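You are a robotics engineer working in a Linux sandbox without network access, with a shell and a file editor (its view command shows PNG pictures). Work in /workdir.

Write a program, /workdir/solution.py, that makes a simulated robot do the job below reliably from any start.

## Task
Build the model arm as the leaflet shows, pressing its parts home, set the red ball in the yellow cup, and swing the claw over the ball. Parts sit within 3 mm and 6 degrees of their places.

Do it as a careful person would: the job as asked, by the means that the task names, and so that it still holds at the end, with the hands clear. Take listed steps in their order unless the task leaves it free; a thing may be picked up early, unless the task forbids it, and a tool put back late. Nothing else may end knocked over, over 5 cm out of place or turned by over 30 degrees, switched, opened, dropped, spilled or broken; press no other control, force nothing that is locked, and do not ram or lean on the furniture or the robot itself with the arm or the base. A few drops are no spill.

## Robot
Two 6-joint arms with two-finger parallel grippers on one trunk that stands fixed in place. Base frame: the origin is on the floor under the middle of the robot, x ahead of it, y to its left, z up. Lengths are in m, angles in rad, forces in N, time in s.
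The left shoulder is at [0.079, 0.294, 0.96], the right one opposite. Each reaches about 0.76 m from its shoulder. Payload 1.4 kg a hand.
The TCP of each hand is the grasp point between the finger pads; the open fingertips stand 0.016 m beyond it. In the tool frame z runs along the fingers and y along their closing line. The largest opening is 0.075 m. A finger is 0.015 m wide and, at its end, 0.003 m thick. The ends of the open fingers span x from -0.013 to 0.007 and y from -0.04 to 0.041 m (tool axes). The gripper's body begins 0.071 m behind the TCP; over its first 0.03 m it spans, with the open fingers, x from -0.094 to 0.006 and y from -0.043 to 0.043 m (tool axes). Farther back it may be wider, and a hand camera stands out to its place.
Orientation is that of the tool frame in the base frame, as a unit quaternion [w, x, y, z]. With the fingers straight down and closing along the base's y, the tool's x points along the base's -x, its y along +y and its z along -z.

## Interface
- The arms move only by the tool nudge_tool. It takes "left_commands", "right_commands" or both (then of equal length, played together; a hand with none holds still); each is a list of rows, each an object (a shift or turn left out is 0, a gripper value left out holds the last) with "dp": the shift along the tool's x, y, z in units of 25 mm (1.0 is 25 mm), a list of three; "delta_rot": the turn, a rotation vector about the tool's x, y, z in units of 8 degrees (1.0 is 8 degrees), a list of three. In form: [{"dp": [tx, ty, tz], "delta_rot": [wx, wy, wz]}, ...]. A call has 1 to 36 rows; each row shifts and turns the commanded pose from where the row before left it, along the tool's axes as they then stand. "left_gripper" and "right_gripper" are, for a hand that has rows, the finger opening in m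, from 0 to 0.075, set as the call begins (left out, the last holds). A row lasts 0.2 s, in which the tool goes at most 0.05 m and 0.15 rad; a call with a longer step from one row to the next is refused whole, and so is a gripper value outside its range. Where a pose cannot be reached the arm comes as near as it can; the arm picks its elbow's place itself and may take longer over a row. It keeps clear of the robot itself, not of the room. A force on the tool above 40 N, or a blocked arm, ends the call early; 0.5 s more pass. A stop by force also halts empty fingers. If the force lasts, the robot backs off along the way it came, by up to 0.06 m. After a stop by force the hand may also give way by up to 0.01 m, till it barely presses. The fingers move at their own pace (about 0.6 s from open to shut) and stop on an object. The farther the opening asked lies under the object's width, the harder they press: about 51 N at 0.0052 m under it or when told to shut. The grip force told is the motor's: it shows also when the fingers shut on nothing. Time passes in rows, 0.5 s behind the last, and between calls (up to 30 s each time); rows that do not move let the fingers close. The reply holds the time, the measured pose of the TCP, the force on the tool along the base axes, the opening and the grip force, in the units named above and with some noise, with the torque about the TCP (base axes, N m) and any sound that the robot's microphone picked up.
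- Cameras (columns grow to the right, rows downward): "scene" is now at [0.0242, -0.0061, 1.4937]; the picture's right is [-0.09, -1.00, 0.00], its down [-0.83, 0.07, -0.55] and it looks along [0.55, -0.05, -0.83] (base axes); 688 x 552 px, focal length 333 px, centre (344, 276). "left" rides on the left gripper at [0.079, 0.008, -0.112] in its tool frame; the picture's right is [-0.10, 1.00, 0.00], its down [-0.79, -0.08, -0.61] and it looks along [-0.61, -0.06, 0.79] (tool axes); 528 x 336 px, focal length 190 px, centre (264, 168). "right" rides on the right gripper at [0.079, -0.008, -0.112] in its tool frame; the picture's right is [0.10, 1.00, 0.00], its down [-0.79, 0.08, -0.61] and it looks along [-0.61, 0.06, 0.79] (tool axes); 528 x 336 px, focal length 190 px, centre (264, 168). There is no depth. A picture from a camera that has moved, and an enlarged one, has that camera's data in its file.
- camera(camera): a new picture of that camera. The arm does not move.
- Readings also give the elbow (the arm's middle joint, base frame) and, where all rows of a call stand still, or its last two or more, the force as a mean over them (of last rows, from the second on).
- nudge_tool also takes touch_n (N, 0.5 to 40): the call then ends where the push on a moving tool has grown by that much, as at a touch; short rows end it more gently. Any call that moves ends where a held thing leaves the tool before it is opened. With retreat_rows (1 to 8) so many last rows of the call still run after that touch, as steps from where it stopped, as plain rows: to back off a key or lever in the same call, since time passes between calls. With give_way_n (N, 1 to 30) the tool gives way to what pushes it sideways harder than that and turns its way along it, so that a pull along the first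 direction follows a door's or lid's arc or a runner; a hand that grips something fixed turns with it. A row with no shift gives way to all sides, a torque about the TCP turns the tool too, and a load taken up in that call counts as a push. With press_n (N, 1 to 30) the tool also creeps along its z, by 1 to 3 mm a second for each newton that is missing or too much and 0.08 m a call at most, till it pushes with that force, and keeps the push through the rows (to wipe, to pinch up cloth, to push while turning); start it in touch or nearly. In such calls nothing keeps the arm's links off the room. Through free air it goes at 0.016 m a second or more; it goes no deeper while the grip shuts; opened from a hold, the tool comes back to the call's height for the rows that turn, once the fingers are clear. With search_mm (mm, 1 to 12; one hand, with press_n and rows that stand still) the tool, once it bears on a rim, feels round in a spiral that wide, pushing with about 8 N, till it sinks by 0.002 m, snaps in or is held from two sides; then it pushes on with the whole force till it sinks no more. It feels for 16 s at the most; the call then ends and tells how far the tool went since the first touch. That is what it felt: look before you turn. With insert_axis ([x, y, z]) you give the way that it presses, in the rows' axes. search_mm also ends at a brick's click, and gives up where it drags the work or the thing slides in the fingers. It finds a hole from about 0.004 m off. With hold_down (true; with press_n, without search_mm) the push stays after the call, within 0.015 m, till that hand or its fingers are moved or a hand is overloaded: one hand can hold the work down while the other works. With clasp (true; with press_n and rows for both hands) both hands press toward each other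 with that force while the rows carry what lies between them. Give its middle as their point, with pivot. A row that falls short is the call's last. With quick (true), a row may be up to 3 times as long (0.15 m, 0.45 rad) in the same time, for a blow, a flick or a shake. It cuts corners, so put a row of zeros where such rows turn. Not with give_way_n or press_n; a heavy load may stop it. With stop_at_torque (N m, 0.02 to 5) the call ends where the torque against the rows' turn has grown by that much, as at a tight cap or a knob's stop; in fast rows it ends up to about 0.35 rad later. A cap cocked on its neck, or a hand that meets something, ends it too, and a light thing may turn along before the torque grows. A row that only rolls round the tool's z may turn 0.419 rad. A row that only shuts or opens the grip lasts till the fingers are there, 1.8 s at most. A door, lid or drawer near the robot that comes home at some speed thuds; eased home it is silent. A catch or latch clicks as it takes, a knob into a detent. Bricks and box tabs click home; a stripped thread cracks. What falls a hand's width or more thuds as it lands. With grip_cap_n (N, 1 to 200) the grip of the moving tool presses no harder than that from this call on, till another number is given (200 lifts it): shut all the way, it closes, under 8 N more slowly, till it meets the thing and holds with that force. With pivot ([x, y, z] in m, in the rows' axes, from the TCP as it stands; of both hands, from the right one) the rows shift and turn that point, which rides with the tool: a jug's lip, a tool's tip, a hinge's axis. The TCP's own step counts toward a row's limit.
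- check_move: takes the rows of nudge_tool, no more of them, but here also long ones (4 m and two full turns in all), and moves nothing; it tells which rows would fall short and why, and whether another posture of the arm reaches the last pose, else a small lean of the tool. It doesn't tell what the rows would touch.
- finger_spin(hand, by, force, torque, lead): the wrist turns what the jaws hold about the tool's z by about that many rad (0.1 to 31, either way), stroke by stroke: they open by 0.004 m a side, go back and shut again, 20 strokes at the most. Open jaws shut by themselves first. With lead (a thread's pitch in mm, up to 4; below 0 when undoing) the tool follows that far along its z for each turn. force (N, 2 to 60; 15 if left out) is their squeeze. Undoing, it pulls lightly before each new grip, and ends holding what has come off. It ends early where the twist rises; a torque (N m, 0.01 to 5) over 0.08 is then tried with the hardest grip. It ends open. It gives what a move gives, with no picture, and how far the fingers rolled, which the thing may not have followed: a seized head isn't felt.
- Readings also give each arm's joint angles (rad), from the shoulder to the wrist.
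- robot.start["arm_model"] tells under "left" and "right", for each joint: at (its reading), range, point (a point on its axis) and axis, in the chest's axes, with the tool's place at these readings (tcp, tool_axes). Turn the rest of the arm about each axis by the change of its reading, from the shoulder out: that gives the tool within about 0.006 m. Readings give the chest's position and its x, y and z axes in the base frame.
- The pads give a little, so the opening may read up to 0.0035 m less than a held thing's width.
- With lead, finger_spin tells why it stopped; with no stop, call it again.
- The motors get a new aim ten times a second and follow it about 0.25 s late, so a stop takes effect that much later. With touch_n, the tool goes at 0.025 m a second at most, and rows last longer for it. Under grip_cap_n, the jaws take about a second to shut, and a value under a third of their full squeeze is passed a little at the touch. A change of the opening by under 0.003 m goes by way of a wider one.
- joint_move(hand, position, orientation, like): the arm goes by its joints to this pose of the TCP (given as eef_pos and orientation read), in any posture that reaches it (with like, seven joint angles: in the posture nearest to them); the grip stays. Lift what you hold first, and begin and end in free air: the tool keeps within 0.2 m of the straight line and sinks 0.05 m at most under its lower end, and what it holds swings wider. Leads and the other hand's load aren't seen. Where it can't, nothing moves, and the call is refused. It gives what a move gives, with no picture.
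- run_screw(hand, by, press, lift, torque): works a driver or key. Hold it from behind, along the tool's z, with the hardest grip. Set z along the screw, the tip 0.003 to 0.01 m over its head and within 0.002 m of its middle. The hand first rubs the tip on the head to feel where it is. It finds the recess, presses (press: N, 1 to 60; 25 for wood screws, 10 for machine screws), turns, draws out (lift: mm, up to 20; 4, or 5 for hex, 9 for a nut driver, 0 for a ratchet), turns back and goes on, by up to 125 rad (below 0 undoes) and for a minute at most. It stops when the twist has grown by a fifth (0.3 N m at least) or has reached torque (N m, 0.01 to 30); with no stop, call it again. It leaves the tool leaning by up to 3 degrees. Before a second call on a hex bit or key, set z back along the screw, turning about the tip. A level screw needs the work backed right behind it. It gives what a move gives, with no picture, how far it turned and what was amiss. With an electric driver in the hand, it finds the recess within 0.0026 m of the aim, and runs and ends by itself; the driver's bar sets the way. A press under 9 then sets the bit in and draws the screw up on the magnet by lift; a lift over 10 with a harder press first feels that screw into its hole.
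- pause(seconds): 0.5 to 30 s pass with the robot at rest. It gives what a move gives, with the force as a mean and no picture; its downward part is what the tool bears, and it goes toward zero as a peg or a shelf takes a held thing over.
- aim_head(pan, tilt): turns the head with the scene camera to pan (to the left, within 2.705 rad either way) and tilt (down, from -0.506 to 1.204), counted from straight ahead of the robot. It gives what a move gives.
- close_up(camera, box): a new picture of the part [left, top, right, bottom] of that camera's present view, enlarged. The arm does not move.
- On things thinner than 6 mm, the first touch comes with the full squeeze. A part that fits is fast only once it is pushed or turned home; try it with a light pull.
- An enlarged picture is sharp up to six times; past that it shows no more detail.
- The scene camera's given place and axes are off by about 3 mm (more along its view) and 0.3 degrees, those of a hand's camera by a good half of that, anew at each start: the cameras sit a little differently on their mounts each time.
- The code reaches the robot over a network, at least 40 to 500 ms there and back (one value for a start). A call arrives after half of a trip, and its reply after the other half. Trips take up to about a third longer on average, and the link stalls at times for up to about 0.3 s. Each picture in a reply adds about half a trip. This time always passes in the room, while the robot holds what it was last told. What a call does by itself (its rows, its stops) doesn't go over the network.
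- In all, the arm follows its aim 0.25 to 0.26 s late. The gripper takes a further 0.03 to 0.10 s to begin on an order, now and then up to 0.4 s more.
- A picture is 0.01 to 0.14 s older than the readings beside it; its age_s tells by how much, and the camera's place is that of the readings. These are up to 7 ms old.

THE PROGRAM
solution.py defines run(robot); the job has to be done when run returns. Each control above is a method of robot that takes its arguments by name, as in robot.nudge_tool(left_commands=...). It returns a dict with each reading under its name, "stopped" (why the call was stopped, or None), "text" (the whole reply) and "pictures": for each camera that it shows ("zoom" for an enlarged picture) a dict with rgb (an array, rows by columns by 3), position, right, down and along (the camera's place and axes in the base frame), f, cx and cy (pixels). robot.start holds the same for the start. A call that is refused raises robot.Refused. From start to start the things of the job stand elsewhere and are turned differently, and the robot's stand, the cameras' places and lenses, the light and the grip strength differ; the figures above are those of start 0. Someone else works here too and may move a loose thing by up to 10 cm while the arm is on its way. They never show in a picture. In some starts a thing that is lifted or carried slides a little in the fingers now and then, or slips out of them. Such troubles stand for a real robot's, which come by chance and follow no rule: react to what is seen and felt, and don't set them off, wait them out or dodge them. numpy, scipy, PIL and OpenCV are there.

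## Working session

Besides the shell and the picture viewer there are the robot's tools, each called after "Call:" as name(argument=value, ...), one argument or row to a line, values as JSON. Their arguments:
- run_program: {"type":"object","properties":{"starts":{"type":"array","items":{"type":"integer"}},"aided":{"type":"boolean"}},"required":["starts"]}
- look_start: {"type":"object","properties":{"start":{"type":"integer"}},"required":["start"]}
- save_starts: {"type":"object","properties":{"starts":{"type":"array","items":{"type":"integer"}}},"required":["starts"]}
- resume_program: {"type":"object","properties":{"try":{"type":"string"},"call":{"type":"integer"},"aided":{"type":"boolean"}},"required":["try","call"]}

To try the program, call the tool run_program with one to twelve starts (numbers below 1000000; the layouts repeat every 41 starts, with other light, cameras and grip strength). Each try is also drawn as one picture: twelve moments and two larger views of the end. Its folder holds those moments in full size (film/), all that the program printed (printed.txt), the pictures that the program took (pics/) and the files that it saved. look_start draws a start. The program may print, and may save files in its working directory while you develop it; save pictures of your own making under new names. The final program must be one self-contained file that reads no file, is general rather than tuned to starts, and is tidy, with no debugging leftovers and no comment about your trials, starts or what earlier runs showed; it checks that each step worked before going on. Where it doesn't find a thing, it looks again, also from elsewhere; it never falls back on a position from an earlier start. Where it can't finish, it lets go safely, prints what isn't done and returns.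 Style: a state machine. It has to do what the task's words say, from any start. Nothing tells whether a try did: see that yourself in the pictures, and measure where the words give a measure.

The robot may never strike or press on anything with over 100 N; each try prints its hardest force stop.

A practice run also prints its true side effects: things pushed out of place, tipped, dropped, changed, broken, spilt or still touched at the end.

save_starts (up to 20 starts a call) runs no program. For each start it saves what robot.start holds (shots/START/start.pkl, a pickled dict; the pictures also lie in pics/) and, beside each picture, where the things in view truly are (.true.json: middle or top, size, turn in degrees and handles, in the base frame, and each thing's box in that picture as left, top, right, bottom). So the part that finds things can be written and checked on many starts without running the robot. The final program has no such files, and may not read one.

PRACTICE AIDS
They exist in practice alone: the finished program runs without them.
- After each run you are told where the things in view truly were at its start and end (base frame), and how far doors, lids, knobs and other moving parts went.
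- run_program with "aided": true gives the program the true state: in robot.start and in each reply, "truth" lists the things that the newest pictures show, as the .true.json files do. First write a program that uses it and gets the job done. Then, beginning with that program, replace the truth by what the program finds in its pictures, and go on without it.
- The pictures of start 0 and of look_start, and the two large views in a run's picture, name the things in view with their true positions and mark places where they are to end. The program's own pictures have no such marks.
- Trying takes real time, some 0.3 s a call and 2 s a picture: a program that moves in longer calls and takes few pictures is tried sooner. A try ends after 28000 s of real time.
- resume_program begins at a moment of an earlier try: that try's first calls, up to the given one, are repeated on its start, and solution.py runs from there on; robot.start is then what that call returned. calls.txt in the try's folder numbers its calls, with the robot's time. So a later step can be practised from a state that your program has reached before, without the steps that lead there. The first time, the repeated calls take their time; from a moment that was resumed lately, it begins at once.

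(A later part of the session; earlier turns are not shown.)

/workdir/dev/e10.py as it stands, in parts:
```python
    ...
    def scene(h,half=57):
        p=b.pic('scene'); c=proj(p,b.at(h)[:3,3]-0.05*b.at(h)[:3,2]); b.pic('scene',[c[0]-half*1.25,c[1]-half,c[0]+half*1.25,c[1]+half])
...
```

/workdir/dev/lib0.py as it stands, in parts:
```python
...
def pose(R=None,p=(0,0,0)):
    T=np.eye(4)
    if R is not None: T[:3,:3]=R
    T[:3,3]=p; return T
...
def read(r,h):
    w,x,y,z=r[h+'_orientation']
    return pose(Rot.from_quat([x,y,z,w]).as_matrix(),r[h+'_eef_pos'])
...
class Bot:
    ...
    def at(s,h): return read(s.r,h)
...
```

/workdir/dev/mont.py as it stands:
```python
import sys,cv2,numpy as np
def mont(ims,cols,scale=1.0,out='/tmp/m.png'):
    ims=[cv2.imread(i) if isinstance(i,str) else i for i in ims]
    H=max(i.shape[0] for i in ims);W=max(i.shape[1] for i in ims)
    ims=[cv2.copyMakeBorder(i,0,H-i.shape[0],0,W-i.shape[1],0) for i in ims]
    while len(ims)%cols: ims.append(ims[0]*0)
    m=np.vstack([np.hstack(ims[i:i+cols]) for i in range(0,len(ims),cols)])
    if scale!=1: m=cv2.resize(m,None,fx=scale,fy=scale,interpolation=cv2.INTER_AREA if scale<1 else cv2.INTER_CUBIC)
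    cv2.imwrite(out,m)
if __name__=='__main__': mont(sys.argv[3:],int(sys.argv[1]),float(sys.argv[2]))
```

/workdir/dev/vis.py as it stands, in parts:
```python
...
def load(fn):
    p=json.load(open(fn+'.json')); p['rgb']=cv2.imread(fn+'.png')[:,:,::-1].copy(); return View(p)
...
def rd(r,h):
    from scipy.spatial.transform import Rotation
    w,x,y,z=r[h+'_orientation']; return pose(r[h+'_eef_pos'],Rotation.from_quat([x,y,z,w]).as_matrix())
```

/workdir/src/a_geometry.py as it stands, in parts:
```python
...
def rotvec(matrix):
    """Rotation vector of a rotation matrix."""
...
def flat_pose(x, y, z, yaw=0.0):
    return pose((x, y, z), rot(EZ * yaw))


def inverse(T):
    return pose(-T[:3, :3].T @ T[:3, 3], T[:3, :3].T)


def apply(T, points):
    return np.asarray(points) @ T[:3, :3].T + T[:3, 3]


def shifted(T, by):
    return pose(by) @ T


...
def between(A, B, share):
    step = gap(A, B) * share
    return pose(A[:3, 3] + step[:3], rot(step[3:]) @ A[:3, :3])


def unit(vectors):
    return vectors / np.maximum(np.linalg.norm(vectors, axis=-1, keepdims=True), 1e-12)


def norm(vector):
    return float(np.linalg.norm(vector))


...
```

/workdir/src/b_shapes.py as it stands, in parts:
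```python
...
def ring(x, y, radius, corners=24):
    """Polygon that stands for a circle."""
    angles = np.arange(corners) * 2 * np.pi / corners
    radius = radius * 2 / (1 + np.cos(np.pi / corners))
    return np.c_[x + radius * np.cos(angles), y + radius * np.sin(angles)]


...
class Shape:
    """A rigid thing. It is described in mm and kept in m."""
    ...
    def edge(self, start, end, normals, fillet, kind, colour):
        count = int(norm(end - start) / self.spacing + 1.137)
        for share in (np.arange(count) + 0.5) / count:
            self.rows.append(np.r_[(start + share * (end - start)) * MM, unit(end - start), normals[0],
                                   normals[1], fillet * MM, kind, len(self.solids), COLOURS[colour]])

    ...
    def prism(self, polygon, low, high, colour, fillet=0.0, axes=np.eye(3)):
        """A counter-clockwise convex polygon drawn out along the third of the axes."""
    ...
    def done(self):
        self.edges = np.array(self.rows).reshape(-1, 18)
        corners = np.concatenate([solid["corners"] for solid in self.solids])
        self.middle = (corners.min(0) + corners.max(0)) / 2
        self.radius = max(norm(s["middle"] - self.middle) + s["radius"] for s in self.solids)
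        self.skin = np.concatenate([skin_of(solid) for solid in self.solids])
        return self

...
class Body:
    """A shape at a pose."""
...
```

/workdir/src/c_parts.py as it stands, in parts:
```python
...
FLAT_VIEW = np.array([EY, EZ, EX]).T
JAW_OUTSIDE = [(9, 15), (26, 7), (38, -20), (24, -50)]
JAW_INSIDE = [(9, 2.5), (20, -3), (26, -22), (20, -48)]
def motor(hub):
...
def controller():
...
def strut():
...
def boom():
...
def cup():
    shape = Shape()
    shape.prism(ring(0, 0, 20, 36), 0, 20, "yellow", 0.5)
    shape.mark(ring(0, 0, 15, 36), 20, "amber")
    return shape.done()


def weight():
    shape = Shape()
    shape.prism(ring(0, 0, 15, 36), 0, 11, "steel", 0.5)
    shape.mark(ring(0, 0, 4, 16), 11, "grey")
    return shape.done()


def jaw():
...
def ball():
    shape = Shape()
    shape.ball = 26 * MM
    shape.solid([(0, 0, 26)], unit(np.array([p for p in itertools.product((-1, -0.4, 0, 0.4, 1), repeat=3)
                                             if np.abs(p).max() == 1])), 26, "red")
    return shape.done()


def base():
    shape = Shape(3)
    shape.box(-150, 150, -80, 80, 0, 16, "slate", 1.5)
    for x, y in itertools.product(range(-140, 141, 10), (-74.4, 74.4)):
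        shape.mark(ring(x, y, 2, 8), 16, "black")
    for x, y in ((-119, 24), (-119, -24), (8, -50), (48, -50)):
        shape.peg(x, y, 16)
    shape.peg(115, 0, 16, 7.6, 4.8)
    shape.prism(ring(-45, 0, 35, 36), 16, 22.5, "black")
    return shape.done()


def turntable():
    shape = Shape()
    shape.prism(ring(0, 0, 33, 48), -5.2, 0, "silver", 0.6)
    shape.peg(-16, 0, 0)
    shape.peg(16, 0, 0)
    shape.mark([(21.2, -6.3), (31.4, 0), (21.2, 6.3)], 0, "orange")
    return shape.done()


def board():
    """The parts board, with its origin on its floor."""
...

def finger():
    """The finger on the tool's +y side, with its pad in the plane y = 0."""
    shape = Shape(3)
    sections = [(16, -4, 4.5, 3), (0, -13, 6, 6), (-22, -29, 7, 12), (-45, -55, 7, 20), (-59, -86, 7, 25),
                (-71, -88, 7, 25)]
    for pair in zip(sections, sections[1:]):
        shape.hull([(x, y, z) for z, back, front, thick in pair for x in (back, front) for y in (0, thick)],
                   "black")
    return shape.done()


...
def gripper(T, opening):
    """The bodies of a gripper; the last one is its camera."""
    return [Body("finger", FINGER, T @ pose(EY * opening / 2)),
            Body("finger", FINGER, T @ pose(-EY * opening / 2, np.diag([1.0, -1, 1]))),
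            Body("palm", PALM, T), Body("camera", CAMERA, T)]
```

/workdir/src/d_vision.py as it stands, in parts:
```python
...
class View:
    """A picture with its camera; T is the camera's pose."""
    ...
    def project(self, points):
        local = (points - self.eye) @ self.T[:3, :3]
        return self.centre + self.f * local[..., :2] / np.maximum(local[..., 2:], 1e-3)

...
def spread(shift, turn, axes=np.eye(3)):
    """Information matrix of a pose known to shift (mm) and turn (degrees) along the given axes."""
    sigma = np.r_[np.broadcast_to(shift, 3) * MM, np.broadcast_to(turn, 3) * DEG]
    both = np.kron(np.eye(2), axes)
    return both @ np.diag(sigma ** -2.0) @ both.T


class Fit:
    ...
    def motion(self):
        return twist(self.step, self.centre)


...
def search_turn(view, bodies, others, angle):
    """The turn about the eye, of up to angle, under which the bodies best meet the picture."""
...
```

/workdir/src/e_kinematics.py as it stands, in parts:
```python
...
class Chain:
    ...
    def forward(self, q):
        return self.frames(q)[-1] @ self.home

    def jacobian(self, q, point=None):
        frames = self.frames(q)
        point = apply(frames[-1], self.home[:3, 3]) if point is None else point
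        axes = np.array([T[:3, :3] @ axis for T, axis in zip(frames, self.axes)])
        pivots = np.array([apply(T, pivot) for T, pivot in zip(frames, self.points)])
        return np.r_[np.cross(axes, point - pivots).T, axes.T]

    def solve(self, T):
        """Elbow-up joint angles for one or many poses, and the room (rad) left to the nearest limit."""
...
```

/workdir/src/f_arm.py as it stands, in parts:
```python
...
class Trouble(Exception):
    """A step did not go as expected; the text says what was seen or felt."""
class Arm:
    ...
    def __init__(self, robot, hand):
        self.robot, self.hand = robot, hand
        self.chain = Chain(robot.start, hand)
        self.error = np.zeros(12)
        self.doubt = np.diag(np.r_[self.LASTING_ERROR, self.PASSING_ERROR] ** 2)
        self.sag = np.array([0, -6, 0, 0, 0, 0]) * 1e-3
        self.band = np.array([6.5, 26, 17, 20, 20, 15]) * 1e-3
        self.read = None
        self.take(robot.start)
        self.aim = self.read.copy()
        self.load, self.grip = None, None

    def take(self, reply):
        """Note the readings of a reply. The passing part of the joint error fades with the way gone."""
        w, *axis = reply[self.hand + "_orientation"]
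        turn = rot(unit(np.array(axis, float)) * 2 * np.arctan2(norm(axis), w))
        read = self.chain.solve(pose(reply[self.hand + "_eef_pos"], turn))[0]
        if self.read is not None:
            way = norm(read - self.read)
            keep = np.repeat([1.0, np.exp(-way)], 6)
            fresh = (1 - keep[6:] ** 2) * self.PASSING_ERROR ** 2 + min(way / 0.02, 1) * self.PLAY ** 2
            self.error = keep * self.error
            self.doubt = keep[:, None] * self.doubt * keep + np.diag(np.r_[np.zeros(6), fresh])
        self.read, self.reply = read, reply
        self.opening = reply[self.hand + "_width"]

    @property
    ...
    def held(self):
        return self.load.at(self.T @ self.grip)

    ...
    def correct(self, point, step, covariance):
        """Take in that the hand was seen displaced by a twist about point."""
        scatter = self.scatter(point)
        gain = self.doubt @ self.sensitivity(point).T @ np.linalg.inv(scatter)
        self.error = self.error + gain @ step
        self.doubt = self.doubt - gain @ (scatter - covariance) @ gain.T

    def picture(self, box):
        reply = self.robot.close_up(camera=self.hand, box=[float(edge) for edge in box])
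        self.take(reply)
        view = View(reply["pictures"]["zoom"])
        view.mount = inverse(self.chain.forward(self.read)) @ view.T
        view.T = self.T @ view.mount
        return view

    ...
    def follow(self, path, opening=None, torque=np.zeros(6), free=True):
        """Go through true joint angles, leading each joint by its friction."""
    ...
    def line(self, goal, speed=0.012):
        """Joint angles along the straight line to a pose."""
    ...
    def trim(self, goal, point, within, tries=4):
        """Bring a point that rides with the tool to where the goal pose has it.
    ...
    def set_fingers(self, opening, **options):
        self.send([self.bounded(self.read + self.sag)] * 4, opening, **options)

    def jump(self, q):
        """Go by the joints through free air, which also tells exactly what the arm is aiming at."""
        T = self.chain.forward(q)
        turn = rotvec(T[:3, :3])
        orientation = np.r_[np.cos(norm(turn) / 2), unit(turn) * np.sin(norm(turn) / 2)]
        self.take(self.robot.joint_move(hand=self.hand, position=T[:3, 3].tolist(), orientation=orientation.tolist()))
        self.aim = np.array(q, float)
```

```bash
cd /workdir && python3 - <<'E'
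s=open('src/c_parts.py').read()
s=s.replace('shape.prism(ring(-45, 0, 35, 36), 16, 22.5, "black")','shape.prism(ring(-45, 0, 35, 36), 16, 21.5, "black")').replace('ring(0, 0, 33, 48), -5.2, 0,','ring(0, 0, 33, 48), -4.5, 0,')
s=s.replace('''def finger():''','''def leaflet():
    """The leaflet, with its origin at the middle of its foot and x along the sheet's width."""
    shape = Shape(8)
    shape.prism([(0, 0), (4, 0), (139, 265), (135, 265)], -210, 210, "white", 0, FLAT_VIEW)
    return shape.done()


def finger():''')
s+='''

class Grasp:
    """A pose of the tool in a part's frame."""

    def __init__(self, T, width, cost, fits):
        self.T, self.width, self.cost, self.fits = T, width, cost, fits


def grasps(centre, across, width, depth, cost=0.0, down=-EZ, most=50, fits=True):
    """Grasps about one closing line, with the fingertips depth (mm) beyond its centre.

    Those that fit leave the part free to be pressed onto its pegs.
    """
    found = []
    for side, tilt in itertools.product((1, -1), range(-most, most + 1, 10)):
        y = side * unit(np.array(across, float))
        z = rot(y * tilt * DEG) @ down
        x = np.cross(y, z)
        place = (np.array(centre) + z * (depth - 16) + x) * MM
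        found.append(Grasp(pose(place, np.array([x, y, z]).T), width * MM, cost + (tilt / 35) ** 2, fits))
    return found


def motor_grasps():
    return grasps((-4, 0, 17), EY, 27, 12) + grasps((0, 0, 14), EX, 60, 9, 1.0)


def jaw_grasps():
    found = grasps((0, -1, 9.5), EX, 24, 6, most=60)
    for side in (1, -1):
        for i in range(3):
            outside, inside = (np.array(edge[i:i + 2], float) for edge in (JAW_OUTSIDE, JAW_INSIDE))
            along = unit(outside[1] - outside[0] + inside[1] - inside[0])
            across = np.array([0, -along[1], along[0]])
            width = abs((outside.mean(0) - inside.mean(0)) @ across[1:])
            found += grasps((0, *(outside.mean(0) + inside.mean(0)) / 2), across, width, 6, (1.0, 0.0, 0.7)[i],
                            side * EX, 30, False)
    return found


class Kind:
    """A sort of part: its shape, its grasps, and the turns that leave it the same."""

    def __init__(self, shape, holds=(), turns=1):
        self.shape, self.holds = shape, holds
        self.turns = [flat_pose(0, 0, 0, 2 * np.pi * i / turns) for i in range(turns)]


KINDS = {
    "base": Kind(base()), "turntable": Kind(turntable()), "board": Kind(board()), "leaflet": Kind(leaflet()),
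    "controller": Kind(controller(), grasps((0, 0, 18), EX, 48, 13)),
    "blue": Kind(motor("blue"), motor_grasps()),
    "orange": Kind(motor("orange"), motor_grasps()),
    "green": Kind(motor("green"), motor_grasps()),
    "strut": Kind(strut(), grasps((5, 0, 35), EY, 20, 12) + grasps((0, 0, 7.5), EX, 48, 5, 1.0)
                  + grasps((25, 0, 71), EX, 32, 5, 1.5, fits=False)
                  + grasps((25, 0, 70), EY, 22, 10, 0.5, fits=False)),
    "boom": Kind(boom(), grasps((0, 0, 8.5), EY, 20, 6) + grasps((45, 0, 8.5), EY, 20, 6, fits=False)
                 + grasps((95, 0, 8.5), EY, 20, 6, 0.7, fits=False)),
    "cup": Kind(cup(), grasps((0, 0, 11), EY, 40, 8, most=40)[:9], 18),
    "weight": Kind(weight(), grasps((0, 0, 6), EY, 30, 4.5, most=40)[:9], 18),
    "jaw": Kind(jaw(), jaw_grasps()),
    "ball": Kind(ball(), grasps((0, 0, 26), EY, 52, 11, most=40)[:9], 18),
}


class Step:
    """A part's place in the model: the thing that carries it and its pose there (mm, degrees)."""

    def __init__(self, name, kind, parent, x, y, z, yaw=0, travel=10):
        self.name, self.kind, self.parent = name, kind, parent
        self.seat, self.travel = flat_pose(x * MM, y * MM, z * MM, yaw * DEG), travel * MM


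TURNTABLE_AXIS = flat_pose(-45 * MM, 0, 26 * MM)
STEPS = [
    Step("cup", "cup", "base", 115, 0, 16, travel=8),
    Step("blue motor", "blue", "base", 28, -50, 16),
    Step("controller", "controller", "base", -119, 0, 16),
    Step("orange motor", "orange", "turntable", 0, 0, 0),
    Step("strut", "strut", "orange motor", 0, 0, 32),
    Step("boom", "boom", "strut", 25, 0, 75),
    Step("lower counterweight", "weight", "boom", -50, 0, 15, travel=29),
    Step("upper counterweight", "weight", "boom", -50, 0, 26, travel=18),
    Step("green motor", "green", "boom", 20, 0, 15),
    Step("left jaw", "jaw", "boom", 135, 13, 15),
    Step("right jaw", "jaw", "boom", 135, -13, 15, 180),
    Step("ball", "ball", "cup", 0, 0, 15.2, travel=5),
]
'''
open('src/c_parts.py','w').write(s)
E
cat > src/i_plan.py <<'E'
# ---------------------------------------------------------------------------------------------
# Planning: clearance, grasps and ways through the air
# ---------------------------------------------------------------------------------------------

class Scene:
    """Obstacles above a floor, kept as one table of planes."""

    FAR = 0.04

    def __init__(self, bodies, floor, over=-np.inf):
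        self.floor, self.planes, spheres = floor, [], []
        for body in bodies:
            for solid in body.shape.solids:
                if apply(body.T, solid["corners"])[:, 2].max() + solid["fillet"] > over:
                    normals = solid["normals"] @ body.T[:3, :3].T
                    self.planes.append(np.c_[normals, solid["offsets"] + normals @ body.T[:3, 3]])
                    spheres.append([*apply(body.T, solid["middle"]), solid["radius"]])
        self.spheres = np.array(spheres).reshape(-1, 4)
        skins = [np.c_[apply(body.T, body.shape.skin[:, :3]), body.shape.skin[:, 3]] for body in bodies]
        self.skin = np.concatenate(skins + [np.zeros((0, 4))])
        self.skin = self.skin[self.skin[:, 2] + self.skin[:, 3] > over]

    def distance(self, points, radii=0.0):
        """Least distance of some small spheres from the obstacles."""
        middle = points.mean(0)
        span = np.linalg.norm(points - middle, axis=1).max() + np.max(radii) + self.FAR
        near = np.flatnonzero(np.linalg.norm(self.spheres[:, :3] - middle, axis=1) < self.spheres[:, 3] + span)
        least = min(self.FAR, (points[:, 2] - radii).min() - self.floor)
        if len(near):
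            planes = np.concatenate([self.planes[i] for i in near])
            firsts = np.cumsum([0] + [len(self.planes[i]) for i in near[:-1]])
            heights = np.maximum.reduceat(planes[:, :3] @ points.T - planes[:, 3:], firsts)
            least = min(least, (heights - radii).min())
        return least

    def clearance(self, body):
        least = self.distance(apply(body.T, body.shape.skin[:, :3]), body.shape.skin[:, 3])
        near = self.skin[((self.skin[:, :3] - body.middle) ** 2).sum(1) < (body.shape.radius + 0.03) ** 2]
        if len(near):
            least = min(least, (body.shape.distance(apply(inverse(body.T), near[:, :3])) - near[:, 3]).min())
        return least

    def hand_clearance(self, T, opening):
        """Clearance of a gripper, with more allowed for the parts far from its fingertips."""
        return min(self.clearance(body) - allowance
                   for body, allowance in zip(gripper(T, opening), (0, 0, 4 * MM, 6 * MM)))

    def arm_clearance(self, chain, q):
        frames = chain.frames(q)
        elbow, pitch, yaw = (apply(frames[i], chain.points[i]) for i in (2, 3, 4))
        return self.distance(np.r_[np.linspace(elbow, pitch, 5), [yaw]], 0.05)


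def outer(T, share=1.0):
    """The pose from which a grasp is approached."""
    T = T.copy()
    T[..., :3, 3] += share * (0.02 * EZ - 0.03 * T[..., :3, 2])
    return T


def reach_cost(chain, poses, rise):
    """Cost of working at each pose, by the room that the joints have left there and above."""
    raised = poses.copy()
    raised[..., 2, 3] += rise
    room = chain.solve(np.array([poses, raised, outer(poses)]))[1].min(0)
    return np.where(room > 0.06, 3 * np.maximum(1 - room / 0.3, 0) ** 2, np.inf)


def squeeze_cost(clearance):
    return np.inf if clearance < 1 * MM else 4 * max(1 - clearance / (7 * MM), 0) ** 2


class Hold:
    """A grasp of a part that lies at a pose, with what it costs an arm there."""

    LEANS = (0, -12, 12)

    def __init__(self, arm, grasp, part, cost, lean=0):
        self.arm, self.grasp, self.part, self.cost, self.lean = arm, grasp, part, cost, lean
        self.gape = None

    @staticmethod
    def tool(part, grasp, lean=0):
        """A tool that leans sideways squares the part to its pads as it shuts."""
        return part @ grasp @ pose(turn=rot(EX * lean * DEG))

    @property
    def T(self):
        return self.tool(self.part, self.grasp.T, self.lean)

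    def check(self, scene, itself, gaps):
        """Add the cost of passing the obstacles, for the best of the gaps beside the part."""
        raised, best = shifted(self.T, 2.5 * MM * EZ), np.inf
        for spare, price in gaps:
            gape = min(self.grasp.width + 2 * spare, 0.075)
            cost = price + squeeze_cost(scene.hand_clearance(raised, gape))
            if cost < best:
                cost = price + max(cost - price, *(squeeze_cost(scene.hand_clearance(outer(raised, share), gape))
                                                   for share in (0.4, 1.0)))
            if cost < best and itself.hand_clearance(self.T, gape) > 1 * MM:
                best, self.gape = cost, gape
            if best <= gaps[-1][1]:
                break
        free = scene.arm_clearance(self.arm.chain, self.arm.chain.solve(self.T)[0]) > 5 * MM
        self.cost += best if free else np.inf
        return self


PICK_GAPS = [(9 * MM, 0.0), (5 * MM, 0.8)]
DROP_GAPS = [(5 * MM, 0.0), (3 * MM, 0.5)]


def holds(arm, kind, T, scene, choice, picking, rise=12 * MM):
    """For each grasp of the choice that works on a part at T, the best hold."""
    itself = Scene([Body("", kind.shape, T)], -np.inf)
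    ways = [(T @ turn, lean) for turn in kind.turns
            for lean in (Hold.LEANS if picking and len(kind.turns) == 1 else (0,))]
    found = {}
    for grasp in choice:
        poses = np.array([Hold.tool(part, grasp.T, lean) for part, lean in ways])
        costs = reach_cost(arm.chain, poses, rise) + [abs(lean) / 8 for _, lean in ways]
        costs += np.where(poses[:, 2, 2] > -0.45, np.inf, 0.1 * np.abs(arm.chain.solve(poses)[0][:, 5]))
        for index in np.argsort(costs):
            if costs[index] >= (found[grasp].cost - 0.2 if grasp in found else np.inf):
                break
            hold = Hold(arm, grasp, ways[index][0], costs[index], ways[index][1])
            hold.check(scene, itself, PICK_GAPS if picking else DROP_GAPS)
            if hold.cost < (found[grasp].cost if grasp in found else np.inf):
                found[grasp] = hold
    return found


def eased(corners, stride=0.085):
    """Joint angles along a chain of straight legs, with a gentle start and end."""
    corners = np.array(corners)
    lengths = np.abs(np.diff(corners, axis=0) * (1, 1, 1, 0.7, 0.7, 0.65)).max(1) + 1e-9
    marks = np.r_[0, np.cumsum(lengths)]
    count = int(marks[-1] / stride) + 3
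    pace = np.minimum(np.minimum(np.arange(count), np.arange(count)[::-1]) + 1, 3.0)
    stops = np.cumsum(pace) / pace.sum() * marks[-1]
    return np.array([np.interp(stops, marks, corners[:, joint]) for joint in range(6)]).T


def way(arm, goal, scene):
    """A path of joint angles to the goal on which the arm and its load keep clear of the scene."""
    def clearance(q):
        T = arm.chain.forward(q)
        least = min(scene.hand_clearance(T, arm.opening), scene.arm_clearance(arm.chain, q))
        return min(least, scene.clearance(arm.load.at(T @ arm.grip))) if arm.load else least

    def lifted(q, by):
        return np.clip(q + by, arm.chain.limits[:, 0] + 0.08, arm.chain.limits[:, 1] - 0.08)

    lifts = np.array([(0, 0, 0, 0, 0, 0), (0, -0.12, 0, 0.06, 0, 0), (0, -0.28, 0.08, 0.1, 0, 0),
                      (0, -0.5, 0.22, 0.15, 0, 0), (0, -0.8, 0.45, 0.15, 0, 0)])
    ends = np.array([arm.q, goal])
    at_ends = np.array([clearance(q) for q in ends]) - 1 * MM
    best = (-np.inf, None)
    for first, second in sorted(itertools.product(range(len(lifts)), repeat=2), key=sum):
        corners = [arm.q, lifted(arm.q, lifts[first]), lifted(goal, lifts[second]), goal]
        samples, worst = eased(corners, 0.05), np.inf
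        for q in samples[np.argsort(np.arange(len(samples)) % 5)]:
            wanted = min(0.025, *(at_ends + 0.05 * np.linalg.norm(ends - q, axis=1)))
            worst = min(worst, clearance(q) - wanted)
            if worst <= best[0]:
                break
        if worst > best[0]:
            best = (worst, corners)
        if worst >= 0:
            break
    if best[0] < -0.02:
        raise Trouble(f"there is no free way for the {arm.hand} arm")
    return eased(best[1])
E
cat > dev/truthworld.py <<'E'
TN={'arm base':'base','arm controller':'controller','arm leaflet':'leaflet','arm parts board':'board','ball cup':'cup','blue-hub motor':'blue','boom':'boom','claw jaw':'jaw','counterweight':'weight','green-hub motor':'green','orange-hub motor':'orange','red ball':'ball','slanted strut':'strut','turntable':'turntable'}
def bbox_mid(shape):
    k=shape.skin; return ((k[:,:3]-k[:,3:]).min(0)+(k[:,:3]+k[:,3:]).max(0))/2
def truth_bodies(things):
    out=[];seen=set()
    for t in things:
        n=TN.get(t['name'])
        if not n or (n,tuple(t['centre'])) in seen or n=='turntable': continue
        seen.add((n,tuple(t['centre']))); sh=KINDS[n].shape; R=rot(EZ*t['yaw']*DEG); c=np.array(t['centre'])
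        if n=='jaw' and t['tilt']>30: R=R@rot(EY*t['tilt']*DEG)
        T=pose(c-R@bbox_mid(sh),R)
        if n=='ball': T=pose(c-EZ*.026)
        if n=='leaflet': T=pose((c[0]-.193/2,c[1],.74),R)
        if n not in('jaw','leaflet'): T[2,3]=.74 if T[2,3]<.7425 else .745
        out.append(Body(n,sh,T))
        if n=='base': out.append(Body('turntable',KINDS['turntable'].shape,T@TURNTABLE_AXIS@flat_pose(0,0,0,55*DEG)))
    return out
E
cat > /tmp/p.py <<'E'
exec(open('dev/vis.py').read()); exec(open('dev/truthworld.py').read())
class R: pass
for s in map(int,sys.argv[1:]):
    r=R(); r.start=pickle.load(open(f'shots/{s}/start.pkl','rb')); A={h:Arm(r,h) for h in('left','right')}
    W=truth_bodies(sum([json.load(open(f'shots/{s}/pics/000_{c}.true.json'))['things'] for c in('scene','left','right')],[]))
    M={b.name:b for b in W if b.name in('base','turntable')}; L=[b for b in W if b.name not in M]; out=[]; t0=time.time()
    for st in STEPS:
        k=KINDS[st.kind]; src=[b for b in L if b.name==st.kind]; seat=M[st.parent].T@st.seat
        if src: L.remove(src[0])
        sc=Scene(L+list(M.values()),.74); txt=st.name[:5]+':'
        H={}
        for h in A:
            a=holds(A[h],k,src[0].T,sc,k.holds,True) if src else {}; b=holds(A[h],k,seat,sc,[g for g in k.holds if g.fits],False,st.travel+.012)
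            f=lambda d:'%.1f'%min(x.cost+g.cost for g,x in d.items()) if d else '-'
            both=[a[g].cost+b[g].cost+g.cost for g in a if g in b]
            txt+=' %s %s>%s%s'%(h[0].upper(),f(a),f(b),'=%.1f'%min(both) if both else '')
        out.append(txt); M[st.name]=Body(st.kind,k.shape,seat)
    print(s,'%.0fs'%(time.time()-t0),' | '.join(out))
E
python3 /tmp/p.py 0 1 3 4 10 12 16 19
```

```text
0 15s cup: L 0.5>- R ->0.2 | blue : L 1.4>- R ->0.1 | contr: L 0.8>1.5=1.8 R ->0.1 | orang: L 0.2>1.8=2.0 R ->0.2 | strut: L 1.8>2.1=3.7 R ->0.2 | boom: L 0.5>4.2 R ->1.1 | lower: L 0.7>- R 2.9>0.4=3.0 | upper: L 1.4>- R 1.8>0.7=3.5 | green: L 0.9>- R 1.8>0.8=4.6 | left : L 1.3>- R 1.6>3.8=4.3 | right: L 0.1>- R 0.8>3.9 | ball: L ->- R 0.1>0.1=0.2
1 11s cup: L 0.4>- R 0.3>1.6=1.6 | blue : L 0.8>- R 1.8>0.4 | contr: L 0.1>- R 6.7>0.1 | orang: L 0.1>- R 1.4>0.1 | strut: L 0.1>- R 0.1>0.1=0.3 | boom: L 0.1>- R 0.4>1.1 | lower: L 0.7>- R 0.1>0.4=0.4 | upper: L ->- R 0.8>0.5=1.8 | green: L 6.4>- R 0.0>0.6=1.6 | left : L 0.4>- R 0.1>1.5 | right: L ->- R ->2.1 | ball: L ->- R 0.1>1.8=1.9
3 14s cup: L 0.3>- R 0.2>0.2=0.4 | blue : L 0.8>- R 2.5>0.1=2.7 | contr: L 0.4>2.2=2.5 R 6.2>0.0=6.3 | orang: L 0.1>2.1=3.2 R 1.9>0.1=2.3 | strut: L 0.1>2.2=2.3 R 0.4>0.1 | boom: L 0.4>- R 1.4>0.4 | lower: L 0.7>- R 0.7>0.1=1.0 | upper: L 0.7>- R 0.7>0.4=1.3 | green: L 4.2>- R 0.2>0.1=0.3 | left : L 0.4>- R 0.1>1.4=1.9 | right: L 1.4>- R 1.1>0.9 | ball: L ->- R 0.0>0.0=0.0
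4 9s cup: L 0.6>2.1=3.0 R 2.1>0.3=3.0 | blue : L 0.4>- R ->0.2 | contr: L 0.8>- R ->0.0 | orang: L 0.2>- R ->0.1 | strut: L 1.9>- R 5.1>0.1 | boom: L 0.5>- R 3.8>0.9 | lower: L 0.7>- R 0.9>0.4=2.1 | upper: L 2.1>- R 1.2>0.6=2.4 | green: L 1.1>- R 1.3>0.2=1.4 | left : L 1.4>- R 1.4>0.2 | right: L 1.4>- R 0.8>0.4 | ball: L ->1.3 R 0.3>0.1=0.6
10 7s cup: L 1.5>- R 1.6>0.4=2.4 | blue : L 1.9>- R ->0.1 | contr: L 0.2>- R ->0.1 | orang: L 1.4>- R 7.3>0.1=7.4 | strut: L 2.8>- R ->0.1 | boom: L 0.4>- R 2.2>1.1 | lower: L 1.4>- R 0.8>0.3=1.6 | upper: L ->- R ->0.7 | green: L 1.7>- R 0.9>0.7=2.6 | left : L ->- R 1.2>- | right: L ->- R 2.3>- | ball: L ->- R 0.7>0.3=0.8
12 8s cup: L 0.1>- R ->0.3 | blue : L 1.0>- R ->0.1 | contr: L 0.3>2.2=2.2 R ->0.4 | orang: L 0.1>2.1=2.3 R ->0.2 | strut: L 1.8>3.1=4.7 R ->0.4 | boom: L 0.1>- R 5.6>1.6 | lower: L 0.8>- R 0.7>0.4=2.1 | upper: L 3.2>- R 0.9>0.7=2.4 | green: L 0.1>- R 0.8>0.9=4.4 | left : L ->- R ->- | right: L 0.4>- R 1.5>4.2 | ball: L ->- R 0.1>0.2=0.3
16 11s cup: L 1.6>- R ->0.2 | blue : L 0.4>- R 1.9>0.1=2.0 | contr: L 0.5>- R ->0.0 | orang: L 1.1>- R 1.1>0.1=3.2 | strut: L 1.0>- R 2.9>0.1 | boom: L 0.4>- R 2.1>0.9 | lower: L 1.5>- R 1.1>0.1=1.8 | upper: L 0.7>- R 4.1>0.4=4.4 | green: L 0.9>- R 0.9>0.4=1.6 | left : L ->- R 3.4>1.8 | right: L 0.4>- R ->1.7 | ball: L ->- R 0.2>0.0=0.3
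19 12s cup: L 0.9>- R ->0.3 | blue : L 1.4>- R ->0.1 | contr: L 0.8>2.2=2.4 R ->0.4 | orang: L 0.1>2.1=2.3 R ->0.2 | strut: L 1.8>- R ->0.4 | boom: L 1.6>- R ->1.6 | lower: L 2.6>- R ->0.4 | upper: L 0.8>- R 1.4>0.7=2.4 | green: L 0.1>- R 0.9>0.9=1.1 | left : L 1.3>- R 1.6>5.5=5.6 | right: L 0.8>- R 1.4>4.2=4.2 | ball: L ->- R 0.3>0.2=0.3
```

```bash
cd /workdir && cat > src/j_skills.py <<'E'
# ---------------------------------------------------------------------------------------------
# What a hand can do
# ---------------------------------------------------------------------------------------------

PARKED = np.array([-1.02, 0.31, 1.51, 1.33, 1.57, -1.02])
ROUGH = np.r_[2.0 * MM, 2.0 * MM, 2.0 * MM, 3 * DEG, 3 * DEG, 3 * DEG]
FINE = np.r_[0.4 * MM, 0.4 * MM, 2.0 * MM, 1.5 * DEG, 1.5 * DEG, 0.6 * DEG]


def skin(body):
    return apply(body.T, body.shape.skin[:, :3])


class Hand(Arm):
    """An arm that sees and handles the things of a world."""

    def __init__(self, robot, hand, world):
        super().__init__(robot, hand)
        self.world = world
        self.camera = View(robot.start["pictures"][hand])
        self.mount = inverse(self.chain.forward(self.read)) @ self.camera.T
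        self.parked = False

    def fingers(self):
        """What of the gripper can hide things from its camera."""
        return gripper(self.T, self.opening)[:3]

    def travel(self, goal, opening=None, extra=()):
        self.parked = False
        q = self.chain.solve(goal)[0] if goal.ndim == 2 else goal
        self.follow(way(self, q, self.world.scene(extra=extra)), opening)

    def park(self):
        if not self.parked:
            self.travel(PARKED)
            self.jump(PARKED)
            self.parked = True

    def look(self, points, margin=20 * MM):
        """A picture from the hand, enlarged to show the points."""
        camera = self.camera
        camera.T = self.T @ self.mount
        pixels = np.clip(camera.project(points), 0, camera.size)
        margin = margin * camera.f / norm(points.mean(0) - camera.eye)
        share = np.clip(((np.ptp(pixels, axis=0) + 2 * margin) / camera.size).max(), 1 / 3, 0.85)
        size = share * camera.size
        corner = np.clip((pixels.min(0) + pixels.max(0) - size) / 2, 0, camera.size - size)
        return self.picture(np.r_[corner, corner + size])

    def find_self(self, view, bodies, centre):
        """Correct where the hand is taken to be, by known bodies in its picture. Gives the match."""
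        others = self.fingers() + ([self.held] if self.load else [])
        scatter = self.scatter(centre)
        lever = centre - view.eye
        sway = np.c_[np.eye(3), np.cross(np.eye(3), lever).T * 0]
        blur = 3 * np.sqrt(np.linalg.eigvalsh(sway @ scatter @ sway.T)[-1]) / norm(lever)
        prior = np.linalg.inv(scatter)
        fit = Fit([view], bodies, others, centre, prior, (12, 7, 4, 3))
        if blur * view.f > 14 and fit.match < 0.7:
            turn = search_turn(view, bodies, others, min(blur, 9 * DEG))
            second = Fit([view], bodies, others, centre, prior, (20, 12, 7, 4, 3), np.r_[np.cross(turn, lever), turn])
            fit = max(fit, second, key=lambda f: f.match)
        if fit.match > 0.3:
            goal = inverse(fit.motion) @ self.T
            for covariance in (None, np.linalg.inv(fit.information)):
                move = goal @ inverse(self.T)
                self.correct(centre, np.r_[apply(move, centre) - centre, rotvec(move[:3, :3])],
                             self.scatter(centre) if covariance is None else covariance)
            view.T = self.T @ view.mount
        return fit.match

    def find_load(self, view, loose=1.0):
        """Correct how the load lies in the fingers. Gives the match."""
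        T = self.T
        prior = spread(np.array([2, 1, 2]) * loose, np.array([1.5, 4, 1.5]) * loose, T[:3, :3])
        fit = Fit([view], [self.held], self.fingers() + self.world.bodies(), T[:3, 3], prior, (12, 7, 4, 3))
        self.grip = inverse(T) @ fit.motion @ T @ self.grip
        return fit.match

    def find_part(self, part):
        """Look at a loose part and its surroundings, and correct its pose."""
        view = self.look(skin(part), 35 * MM)
        self.find_self(view, self.world.bodies(), part.middle)
        others = self.fingers() + self.world.bodies(part)
        fit = Fit([view], [part], others, part.middle, spread((3, 3, 0.3), (0.5, 0.5, 4)), (12, 7, 4, 3))
        if fit.match < 0.35:
            raise Trouble(f"the {part.name} is not where it was seen")
        part.T = fit.motion @ part.T

    def pick(self, part, hold):
        grasp = inverse(part.T) @ hold.T
        grip = inverse(hold.grasp.T) if len(KINDS[part.name].turns) > 1 else inverse(part.T) @ hold.part
        self.travel(outer(hold.T), hold.gape)
        self.find_part(part)
        self.go(outer(part.T @ grasp, 0.5))
        self.find_part(part)
        self.trim(outer(part.T @ grasp, 0.5), self.T[:3, 3], ROUGH * (0.5, 0.5, 3, 1, 1, 1))
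        self.go(part.T @ grasp, 0.008)
        self.find_part(part)
        self.trim(part.T @ grasp, self.T[:3, 3], ROUGH * 0.7)
        self.set_fingers(0.0)
        if abs(self.opening - hold.grasp.width) > 5 * MM:
            raise Trouble(f"the fingers shut to {self.opening / MM:.0f} mm on the {part.name}")
        self.world.loose.remove(part)
        self.load, self.grip = part, inverse(hold.grasp.T)
        self.follow(np.r_[self.line(shifted(self.T, 12 * MM * EZ), 0.006)])
        self.go(outer(part.T @ grasp))

    def sight(self, step):
        """Look at the load over its place; gives the pose that it is to take."""
        world = self.world
        parent = world.model[step.parent]
        seat = parent.T @ step.seat
        around = seat[:3, 3] + 0.035 * np.array([EX, -EX, EY, -EY])
        near = skin(self.held)
        view = self.look(np.r_[near[np.linalg.norm(near - self.T[:3, 3], axis=1) < 0.075], around])
        self.find_load(view)
        self.find_self(view, list(world.model.values()), seat[:3, 3])
        if step.parent != "base":
            fit = Fit([view], world.tower(), self.fingers() + [self.held], world.model["turntable"].T[:3, 3],
                      spread(0.01, (0.01, 0.01, 3)))
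            world.turn_tower(fit.motion)
        return parent.T @ step.seat

    def press(self, goal, point, force, rows=3):
        """Lean toward a pose with a downward force on a point of the load."""
        torque = self.chain.jacobian(self.q, point)[:3].T @ (-force * EZ)
        self.follow([self.chain.solve(goal)[0]] * 1, torque=torque, free=False)
E
cat > src/g_world.py <<'E'
# ---------------------------------------------------------------------------------------------
# What is known of the desk
# ---------------------------------------------------------------------------------------------

class World:
    """The desk's height, the things that lie loose on it, and the model as far as it is built."""

    def __init__(self):
        self.floor = 0.74
        self.loose = []
        self.model = {}

    def bodies(self, without=None):
        return [body for body in self.loose + list(self.model.values()) if body is not without]

    def scene(self, without=None, extra=()):
        return Scene(self.bodies(without) + list(extra), self.floor)

    def tower(self):
        """The turntable and all that turns with it."""
        names = ["turntable"]
        for step in STEPS:
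            if step.parent in names and step.name in self.model:
                names.append(step.name)
        return [self.model[name] for name in names]

    def turn_tower(self, motion):
        for body in self.tower():
            body.T = motion @ body.T
E
cat > dev/trace.py <<'E'
import pickle,time as _t
np.set_printoptions(precision=1,suppress=True,linewidth=220)
REC=[]
def g6(s): return '[%s | %s]'%(' '.join('%.1f'%x for x in s[:3]/MM),' '.join('%.1f'%x for x in s[3:]/DEG))
_fit=Fit.__init__
def _f(self,views,bodies,others,centre,prior,*a,**k):
    _fit(self,views,bodies,others,centre,prior,*a,**k)
    if hasattr(views[0],'no'):
        print('   fit#%d'%views[0].no,bodies[0].name if len(bodies)==1 else len(bodies),g6(self.step),'m%.2f n%d'%(self.match,self.count))
        REC.append((views[0].no,views[0].T.copy(),[(b.name,self.motion@b.T) for b in bodies],[(b.name,b.T.copy()) for b in others],self.step))
Fit.__init__=_f
_pic=Arm.picture; NO=[0]; PICS=[]
def _p(self,box):
    v=_pic(self,box); v.no=NO[0]; NO[0]+=1; PICS.append((v.no,self.hand,self.read.copy(),self.aim.copy(),v.mount,v.f,v.centre,self.opening,self.reply['time'])); cv2.imwrite('v%03d.jpg'%v.no,v.rgb[:,:,::-1],[1,97]); return v
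Arm.picture=_p
def dump(): pickle.dump((REC,PICS),open('rec.pkl','wb'))
def heard(r): return [l for l in r['text'].split('\n') if not l.startswith(('left','right','time','chest','head'))]
E
cat > dev/e11.py <<'E'
def run(robot):
    try: go(robot)
    finally: dump()
def go(robot):
    w=World(); H={h:Hand(robot,h,w) for h in('left','right')}
    for h in H.values(): h.jump(PARKED); h.parked=True
    W=truth_bodies(robot.camera(camera='scene')['truth'])
    w.model={b.name:b for b in W if b.name in('base','turntable')}; w.loose=[b for b in W if b.name not in w.model]
    for st in STEPS[:5]:
        k=KINDS[st.kind]; part=[b for b in w.loose if b.name==st.kind][0]; seat=w.model[st.parent].T@st.seat; sc=w.scene(part); opts=[]
        for h in H.values():
            a=holds(h,k,part.T,sc,[g for g in k.holds if g.fits],True); b=holds(h,k,seat,sc,list(a),False,st.travel+.012)
            opts+=[(a[g].cost+b[g].cost+g.cost,a[g],b[g]) for g in b]
        if not opts: print(st.name,'no direct'); 
        if not opts and st.kind=='orange': return
        if not opts: continue
        c,a,b=min(opts,key=lambda o:o[0]); arm=a.arm; print('==',st.name,arm.hand,'%.1f'%c,'lean',a.lean,'tilt',np.degrees(np.arccos(-a.grasp.T[2,2])))
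        for h in H.values():
            if h is not arm: h.park()
        arm.pick(part,a); print(' picked w',arm.opening,'off',arm.offset/DEG)
        turn=inverse(seat)@b.part
        arm.travel(shifted(b.T,(st.travel+.014)*EZ))
        for i in range(6):
            seat=arm.sight(st)@turn; goal=shifted(seat,(st.travel+.003)*EZ); m=gap(arm.held.T,goal); print(' miss',g6(m))
            if i and (np.abs(m)<FINE*1.3).all(): break
            if abs(m[2])>.005: arm.go(goal@inverse(arm.grip),.006); print('  went',g6(gap(arm.held.T,goal)))
            ok=arm.trim(goal@inverse(arm.grip),arm.held.T[:3,3],FINE); print('  trim',ok,g6(gap(arm.held.T,goal)),arm.sag*1000)
        for f in (0,2,4,7,10,14,19,25):
            h=(arm.held.T[2,3]-seat[2,3]); arm.press(shifted(seat,max(h-.005,0)*EZ)@inverse(arm.grip),seat[:3,3],f)
            print(' F',f,g6(gap(seat,arm.held.T)),arm.reply[arm.hand+'_force'],heard(arm.reply))
            if 'click' in arm.reply['text']: break
        seat=arm.sight(st)@turn; print(' seen',g6(gap(seat,arm.held.T)))
        arm.set_fingers(b.gape); print(heard(arm.reply)); arm.load=None; part.T=seat; w.model[st.name]=part
        arm.go(outer(arm.T))
    for h in H.values(): h.park()
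E
cat > mk.sh <<'E'
#!/bin/sh
# mk.sh [dev files...] : concatenate sources (and dev files) into solution.py
cd /workdir; python3 - "$@" <<'P'
import sys,glob
open('solution.py','w').write('\n\n'.join(open(f).read().rstrip('\n')+'\n' for f in sorted(glob.glob('src/[a-z]_*.py'))+sys.argv[1:]))
P
python3 -m py_compile solution.py
E
chmod +x mk.sh; ./mk.sh dev/truthworld.py dev/trace.py dev/e11.py
```

```text
(no output)
```

Call:
run_program(
  starts=[3],
  aided=true,
)

```text
start 3: the program crashed; ended at 12 s after 5 calls; force stops 0; side effects: none; picture: runs/012_start3/film.png
truly, at the start (base frame, m): arm base middle [0.397, -0.301, 0.753], turned -88.0 degrees; counterweight middle [0.349, 0.01, 0.75], turned 15.0 degrees; claw jaw middle [0.452, -0.072, 0.779], turned -90.0 degrees; counterweight middle [0.258, 0.045, 0.745], turned 39.0 degrees; claw jaw middle [0.439, -0.021, 0.756], turned -174.0 degrees; red ball middle [0.404, -0.518, 0.766], turned -89.0 degrees; arm controller middle [0.425, 0.23, 0.761], turned -90.0 degrees; blue-hub motor middle [0.456, 0.142, 0.761], turned -90.0 degrees; ball cup middle [0.336, -0.077, 0.755], turned -17.0 degrees; orange-hub motor middle [0.407, 0.135, 0.766], turned -81.0 degrees; slanted strut middle [0.458, 0.047, 0.787], turned -90.0 degrees; boom middle [0.326, 0.152, 0.767], turned -90.0 degrees; green-hub motor middle [0.276, -0.287, 0.756], turned -99.0 degrees; arm parts board middle [0.39, 0.08, 0.774], turned -90.0 degrees; turntable middle [0.395, -0.256, 0.766], turned to 0.0 degrees (shut 0.0, open 100.0); arm leaflet middle [0.595, -0.032, 0.873], turned -90.0 degrees
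truly, at the end (base frame, m): arm base middle [0.397, -0.301, 0.753], turned -88.0 degrees; counterweight middle [0.349, 0.01, 0.75], turned 15.0 degrees; claw jaw middle [0.452, -0.072, 0.779], turned -90.0 degrees; counterweight middle [0.258, 0.045, 0.745], turned 39.0 degrees; claw jaw middle [0.439, -0.021, 0.756], turned -174.0 degrees; red ball middle [0.404, -0.518, 0.766], turned -89.0 degrees; arm controller middle [0.425, 0.23, 0.761], turned -90.0 degrees; blue-hub motor middle [0.456, 0.142, 0.761], turned -90.0 degrees; ball cup middle [0.336, -0.077, 0.755], turned -17.0 degrees; orange-hub motor middle [0.407, 0.135, 0.766], turned -81.0 degrees; slanted strut middle [0.458, 0.047, 0.787], turned -90.0 degrees; boom middle [0.326, 0.152, 0.767], turned -90.0 degrees; green-hub motor middle [0.276, -0.287, 0.756], turned -99.0 degrees; arm parts board middle [0.39, 0.08, 0.774], turned -90.0 degrees; turntable middle [0.395, -0.256, 0.766], turned to 0.0 degrees (shut 0.0, open 100.0); arm leaflet middle [0.595, -0.032, 0.873], turned -90.0 degrees
truly, parts that move: turntable turns from 0 (shut) to 100 (open) degrees: 0 at the start, 0 to 0 on the way, 0 at the end; main keyboard first shift key slides from 0 (shut) to 4 (open) mm: -0 at the start, -0 to -0 on the way, -0 at the end; main keyboard caps lock key slides from 0 (shut) to 4 (open) mm: -0 at the start, -0 to -0 on the way, -0 at the end; main keyboard tab key slides from 0 (shut) to 4 (open) mm: -0 at the start, -0 to -0 on the way, -0 at the end; main keyboard first control key slides from 0 (shut) to 4 (open) mm: -0 at the start, -0 to -0 on the way, -0 at the end; main keyboard first system key slides from 0 (shut) to 4 (open) mm: -0 at the start, -0 to -0 on the way, -0 at the end
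== cup right 0.2 lean 0 tilt 0.0
Traceback (most recent call last):
  File "solution.py", line 1354, in run
    try: go(robot)
         ~~^^^^^^^
  File "solution.py", line 1372, in go
    arm.pick(part,a); print(' picked w',arm.opening,'off',arm.offset/DEG)
    ~~~~~~~~^^^^^^^^
  File "solution.py", line 1278, in pick
    self.find_part(part)
    ~~~~~~~~~~~~~~^^^^^^
  File "solution.py", line 1266, in find_part
    view = self.look(skin(part), 35 * MM)
  File "solution.py", line 1232, in look
    return self.picture(np.r_[corner, corner + size])
           ~~~~~~~~~~~~^^^^^^^^^^^^^^^^^^^^^^^^^^^^^^
  File "solution.py", line 1347, in _p
    v=_pic(self,box); v.no=NO[0]; NO[0]+=1; PICS.append((v.no,self.hand,self.read.copy(),self.aim.copy(),v.mount,v.f,v.centre,self.opening,self.reply['time'])); cv2.imwrite('v%03d.jpg'%v.no,v.rgb[:,:,::-1],[1,97]); return v
  File "solution.py", line 877, in picture
    self.take(reply)
    ~~~~~~~~~^^^^^^^
  File "solution.py", line 832, in take
    w, *axis = reply[self.hand + "_orientation"]
               ~~~~~^^^^^^^^^^^^^^^^^^^^^^^^^^^^
KeyError: 'right_orientation'
```

```bash
cd /workdir && python3 - <<'E'
import pickle
log=pickle.load(open('runs/008_start0/log.pkl','rb'))
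for p in log[:3]: print(p['cam'],list(p['r'].keys()),p['position'],p['right'],p['age_s'])
E
python3 - <<'E'
exec(open('/workdir/dev/vis.py').read())
log=pickle.load(open('/workdir/runs/011_start0/log.pkl','rb'))
M=[inverse(rd(p['r'],'left'))@View(p).T for p in log if p['cam']=='left']
g=np.array([gap(M[0],m) for m in M]); print(np.c_[g[:,:3]*1000,g[:,3:]*1000][:25])
E
```

```text
left ['stopped', 'taken', 'truth'] [0.4564 0.3742 0.9361] [0.4069 0.9125 0.0426] 0.092
left ['stopped', '3.30 times; it has an f, cx and cy of its own', 'truth'] [0.4564 0.3743 0.9361] [0.4077 0.9121 0.0426] 0.116
left ['stopped', 'taken', 'truth'] [0.5492 0.4272 0.9721] [0.9596 0.2716 0.0742] 0.099
[[  0.     0.     0.     0.     0.     0.  ]
 [ -0.44  -0.26   0.11  -1.55  -1.36  -1.53]
 [ -0.18   0.21  -0.2    1.51  -1.58   0.36]
 [  0.03   0.03   0.19   0.19  -1.85  -0.55]
 [  0.12   1.26   1.02   0.71   0.23  -1.26]
 [  0.17   0.96   0.87   1.08  -0.61  -1.25]
 [  1.88   0.96  -0.98   0.98  11.79  -0.7 ]
 [ -4.47   1.22   2.46  22.05 -20.81  20.59]
 [  0.86  -0.22   1.06   0.59   0.07  -1.43]
 [  0.88  -0.26   1.08   0.29  -1.29  -0.21]
 [  1.48  -1.24   0.31   5.64  -1.13  -0.01]
 [  0.56  -0.23   1.     0.11  -0.01   0.18]
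 [  0.85  -0.51   0.96  -0.55  -2.09   0.1 ]
 [  1.88  -1.96   0.76  16.29   0.66  -1.81]
 [  0.86  -0.32   1.     0.55  -0.53  -0.15]
 [  0.82   0.04   1.35   0.64  -0.64   1.53]
 [  1.39  -1.58   1.12  15.47  -0.94  -0.42]
 [ -3.89  -0.13   2.48  17.71 -22.21   8.85]
 [  0.56   0.11   0.95   1.56  -1.55   0.22]
 [  0.78  -0.42   1.14  -0.4   -2.29  -0.32]
 [  1.01  -1.03  -0.14   9.45   5.22   1.1 ]
 [ -3.74   0.38   2.31  21.03 -19.77  10.56]
 [  0.99   0.55   0.89   0.59  -1.94  -0.24]
 [  0.85   0.6    1.04   0.99  -0.91  -1.36]
 [  2.67  -0.59  -0.67   7.32  12.09  -1.97]]
```

```bash
cd /workdir && python3 - <<'E'
s=open('src/f_arm.py').read()
s=s.replace('''        self.load, self.grip = None, None

    def take(self, reply):
        """Note the readings of a reply. The passing part of the joint error fades with the way gone."""
        w, *axis = reply[self.hand + "_orientation"]
        turn = rot(unit(np.array(axis, float)) * 2 * np.arctan2(norm(axis), w))
        read = self.chain.solve(pose(reply[self.hand + "_eef_pos"], turn))[0]
        if''','''        self.camera = View(robot.start["pictures"][hand])
        self.mount = inverse(self.chain.forward(self.read)) @ self.camera.T
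        self.load, self.grip = None, None

    def take(self, reply):
        w, *axis = reply[self.hand + "_orientation"]
        turn = rot(unit(np.array(axis, float)) * 2 * np.arctan2(norm(axis), w))
        self.note(pose(reply[self.hand + "_eef_pos"], turn))
        self.reply, self.opening = reply, reply[self.hand + "_width"]

    def note(self, T):
        """Note the pose that is read. The passing part of the joint error fades with the way gone."""
        read = self.chain.solve(T)[0]
        if''')
s=s.replace('''        self.read, self.reply = read, reply
        self.opening = reply[self.hand + "_width"]
''','''        self.read = read
''')
s=s.replace('''        reply = self.robot.close_up(camera=self.hand, box=[float(edge) for edge in box])
        self.take(reply)
        view = View(reply["pictures"]["zoom"])
        view.mount = inverse(self.chain.forward(self.read)) @ view.T
        view.T = self.T @ view.mount
''','''        view = View(self.robot.close_up(camera=self.hand, box=box.tolist())["pictures"]["zoom"])
        mount = inverse(self.chain.forward(self.read)) @ view.T
        if norm(gap(self.mount, mount) * (1, 1, 1, 0.15, 0.15, 0.15)) < 1 * MM:
            self.mount = between(self.mount, mount, 0.2)
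        self.note(view.T @ inverse(self.mount))
        view.T = self.T @ self.mount
''')
open('src/f_arm.py','w').write(s)
s=open('src/j_skills.py').read()
s=s.replace('''        self.camera = View(robot.start["pictures"][hand])
        self.mount = inverse(self.chain.forward(self.read)) @ self.camera.T
''','').replace('view.mount','self.mount')
s=s.replace('''        sway = np.c_[np.eye(3), np.cross(np.eye(3), lever).T * 0]
        blur = 3 * np.sqrt(np.linalg.eigvalsh(sway @ scatter @ sway.T)[-1]) / norm(lever)''','''        blur = 3 * np.sqrt(np.linalg.eigvalsh(scatter[:3, :3])[-1]) / norm(lever)''')
open('src/j_skills.py','w').write(s)
E
sed -i 's/v.mount,v.f/self.mount,v.f/' dev/trace.py; ./mk.sh dev/truthworld.py dev/trace.py dev/e11.py
```

```text
(no output)
```

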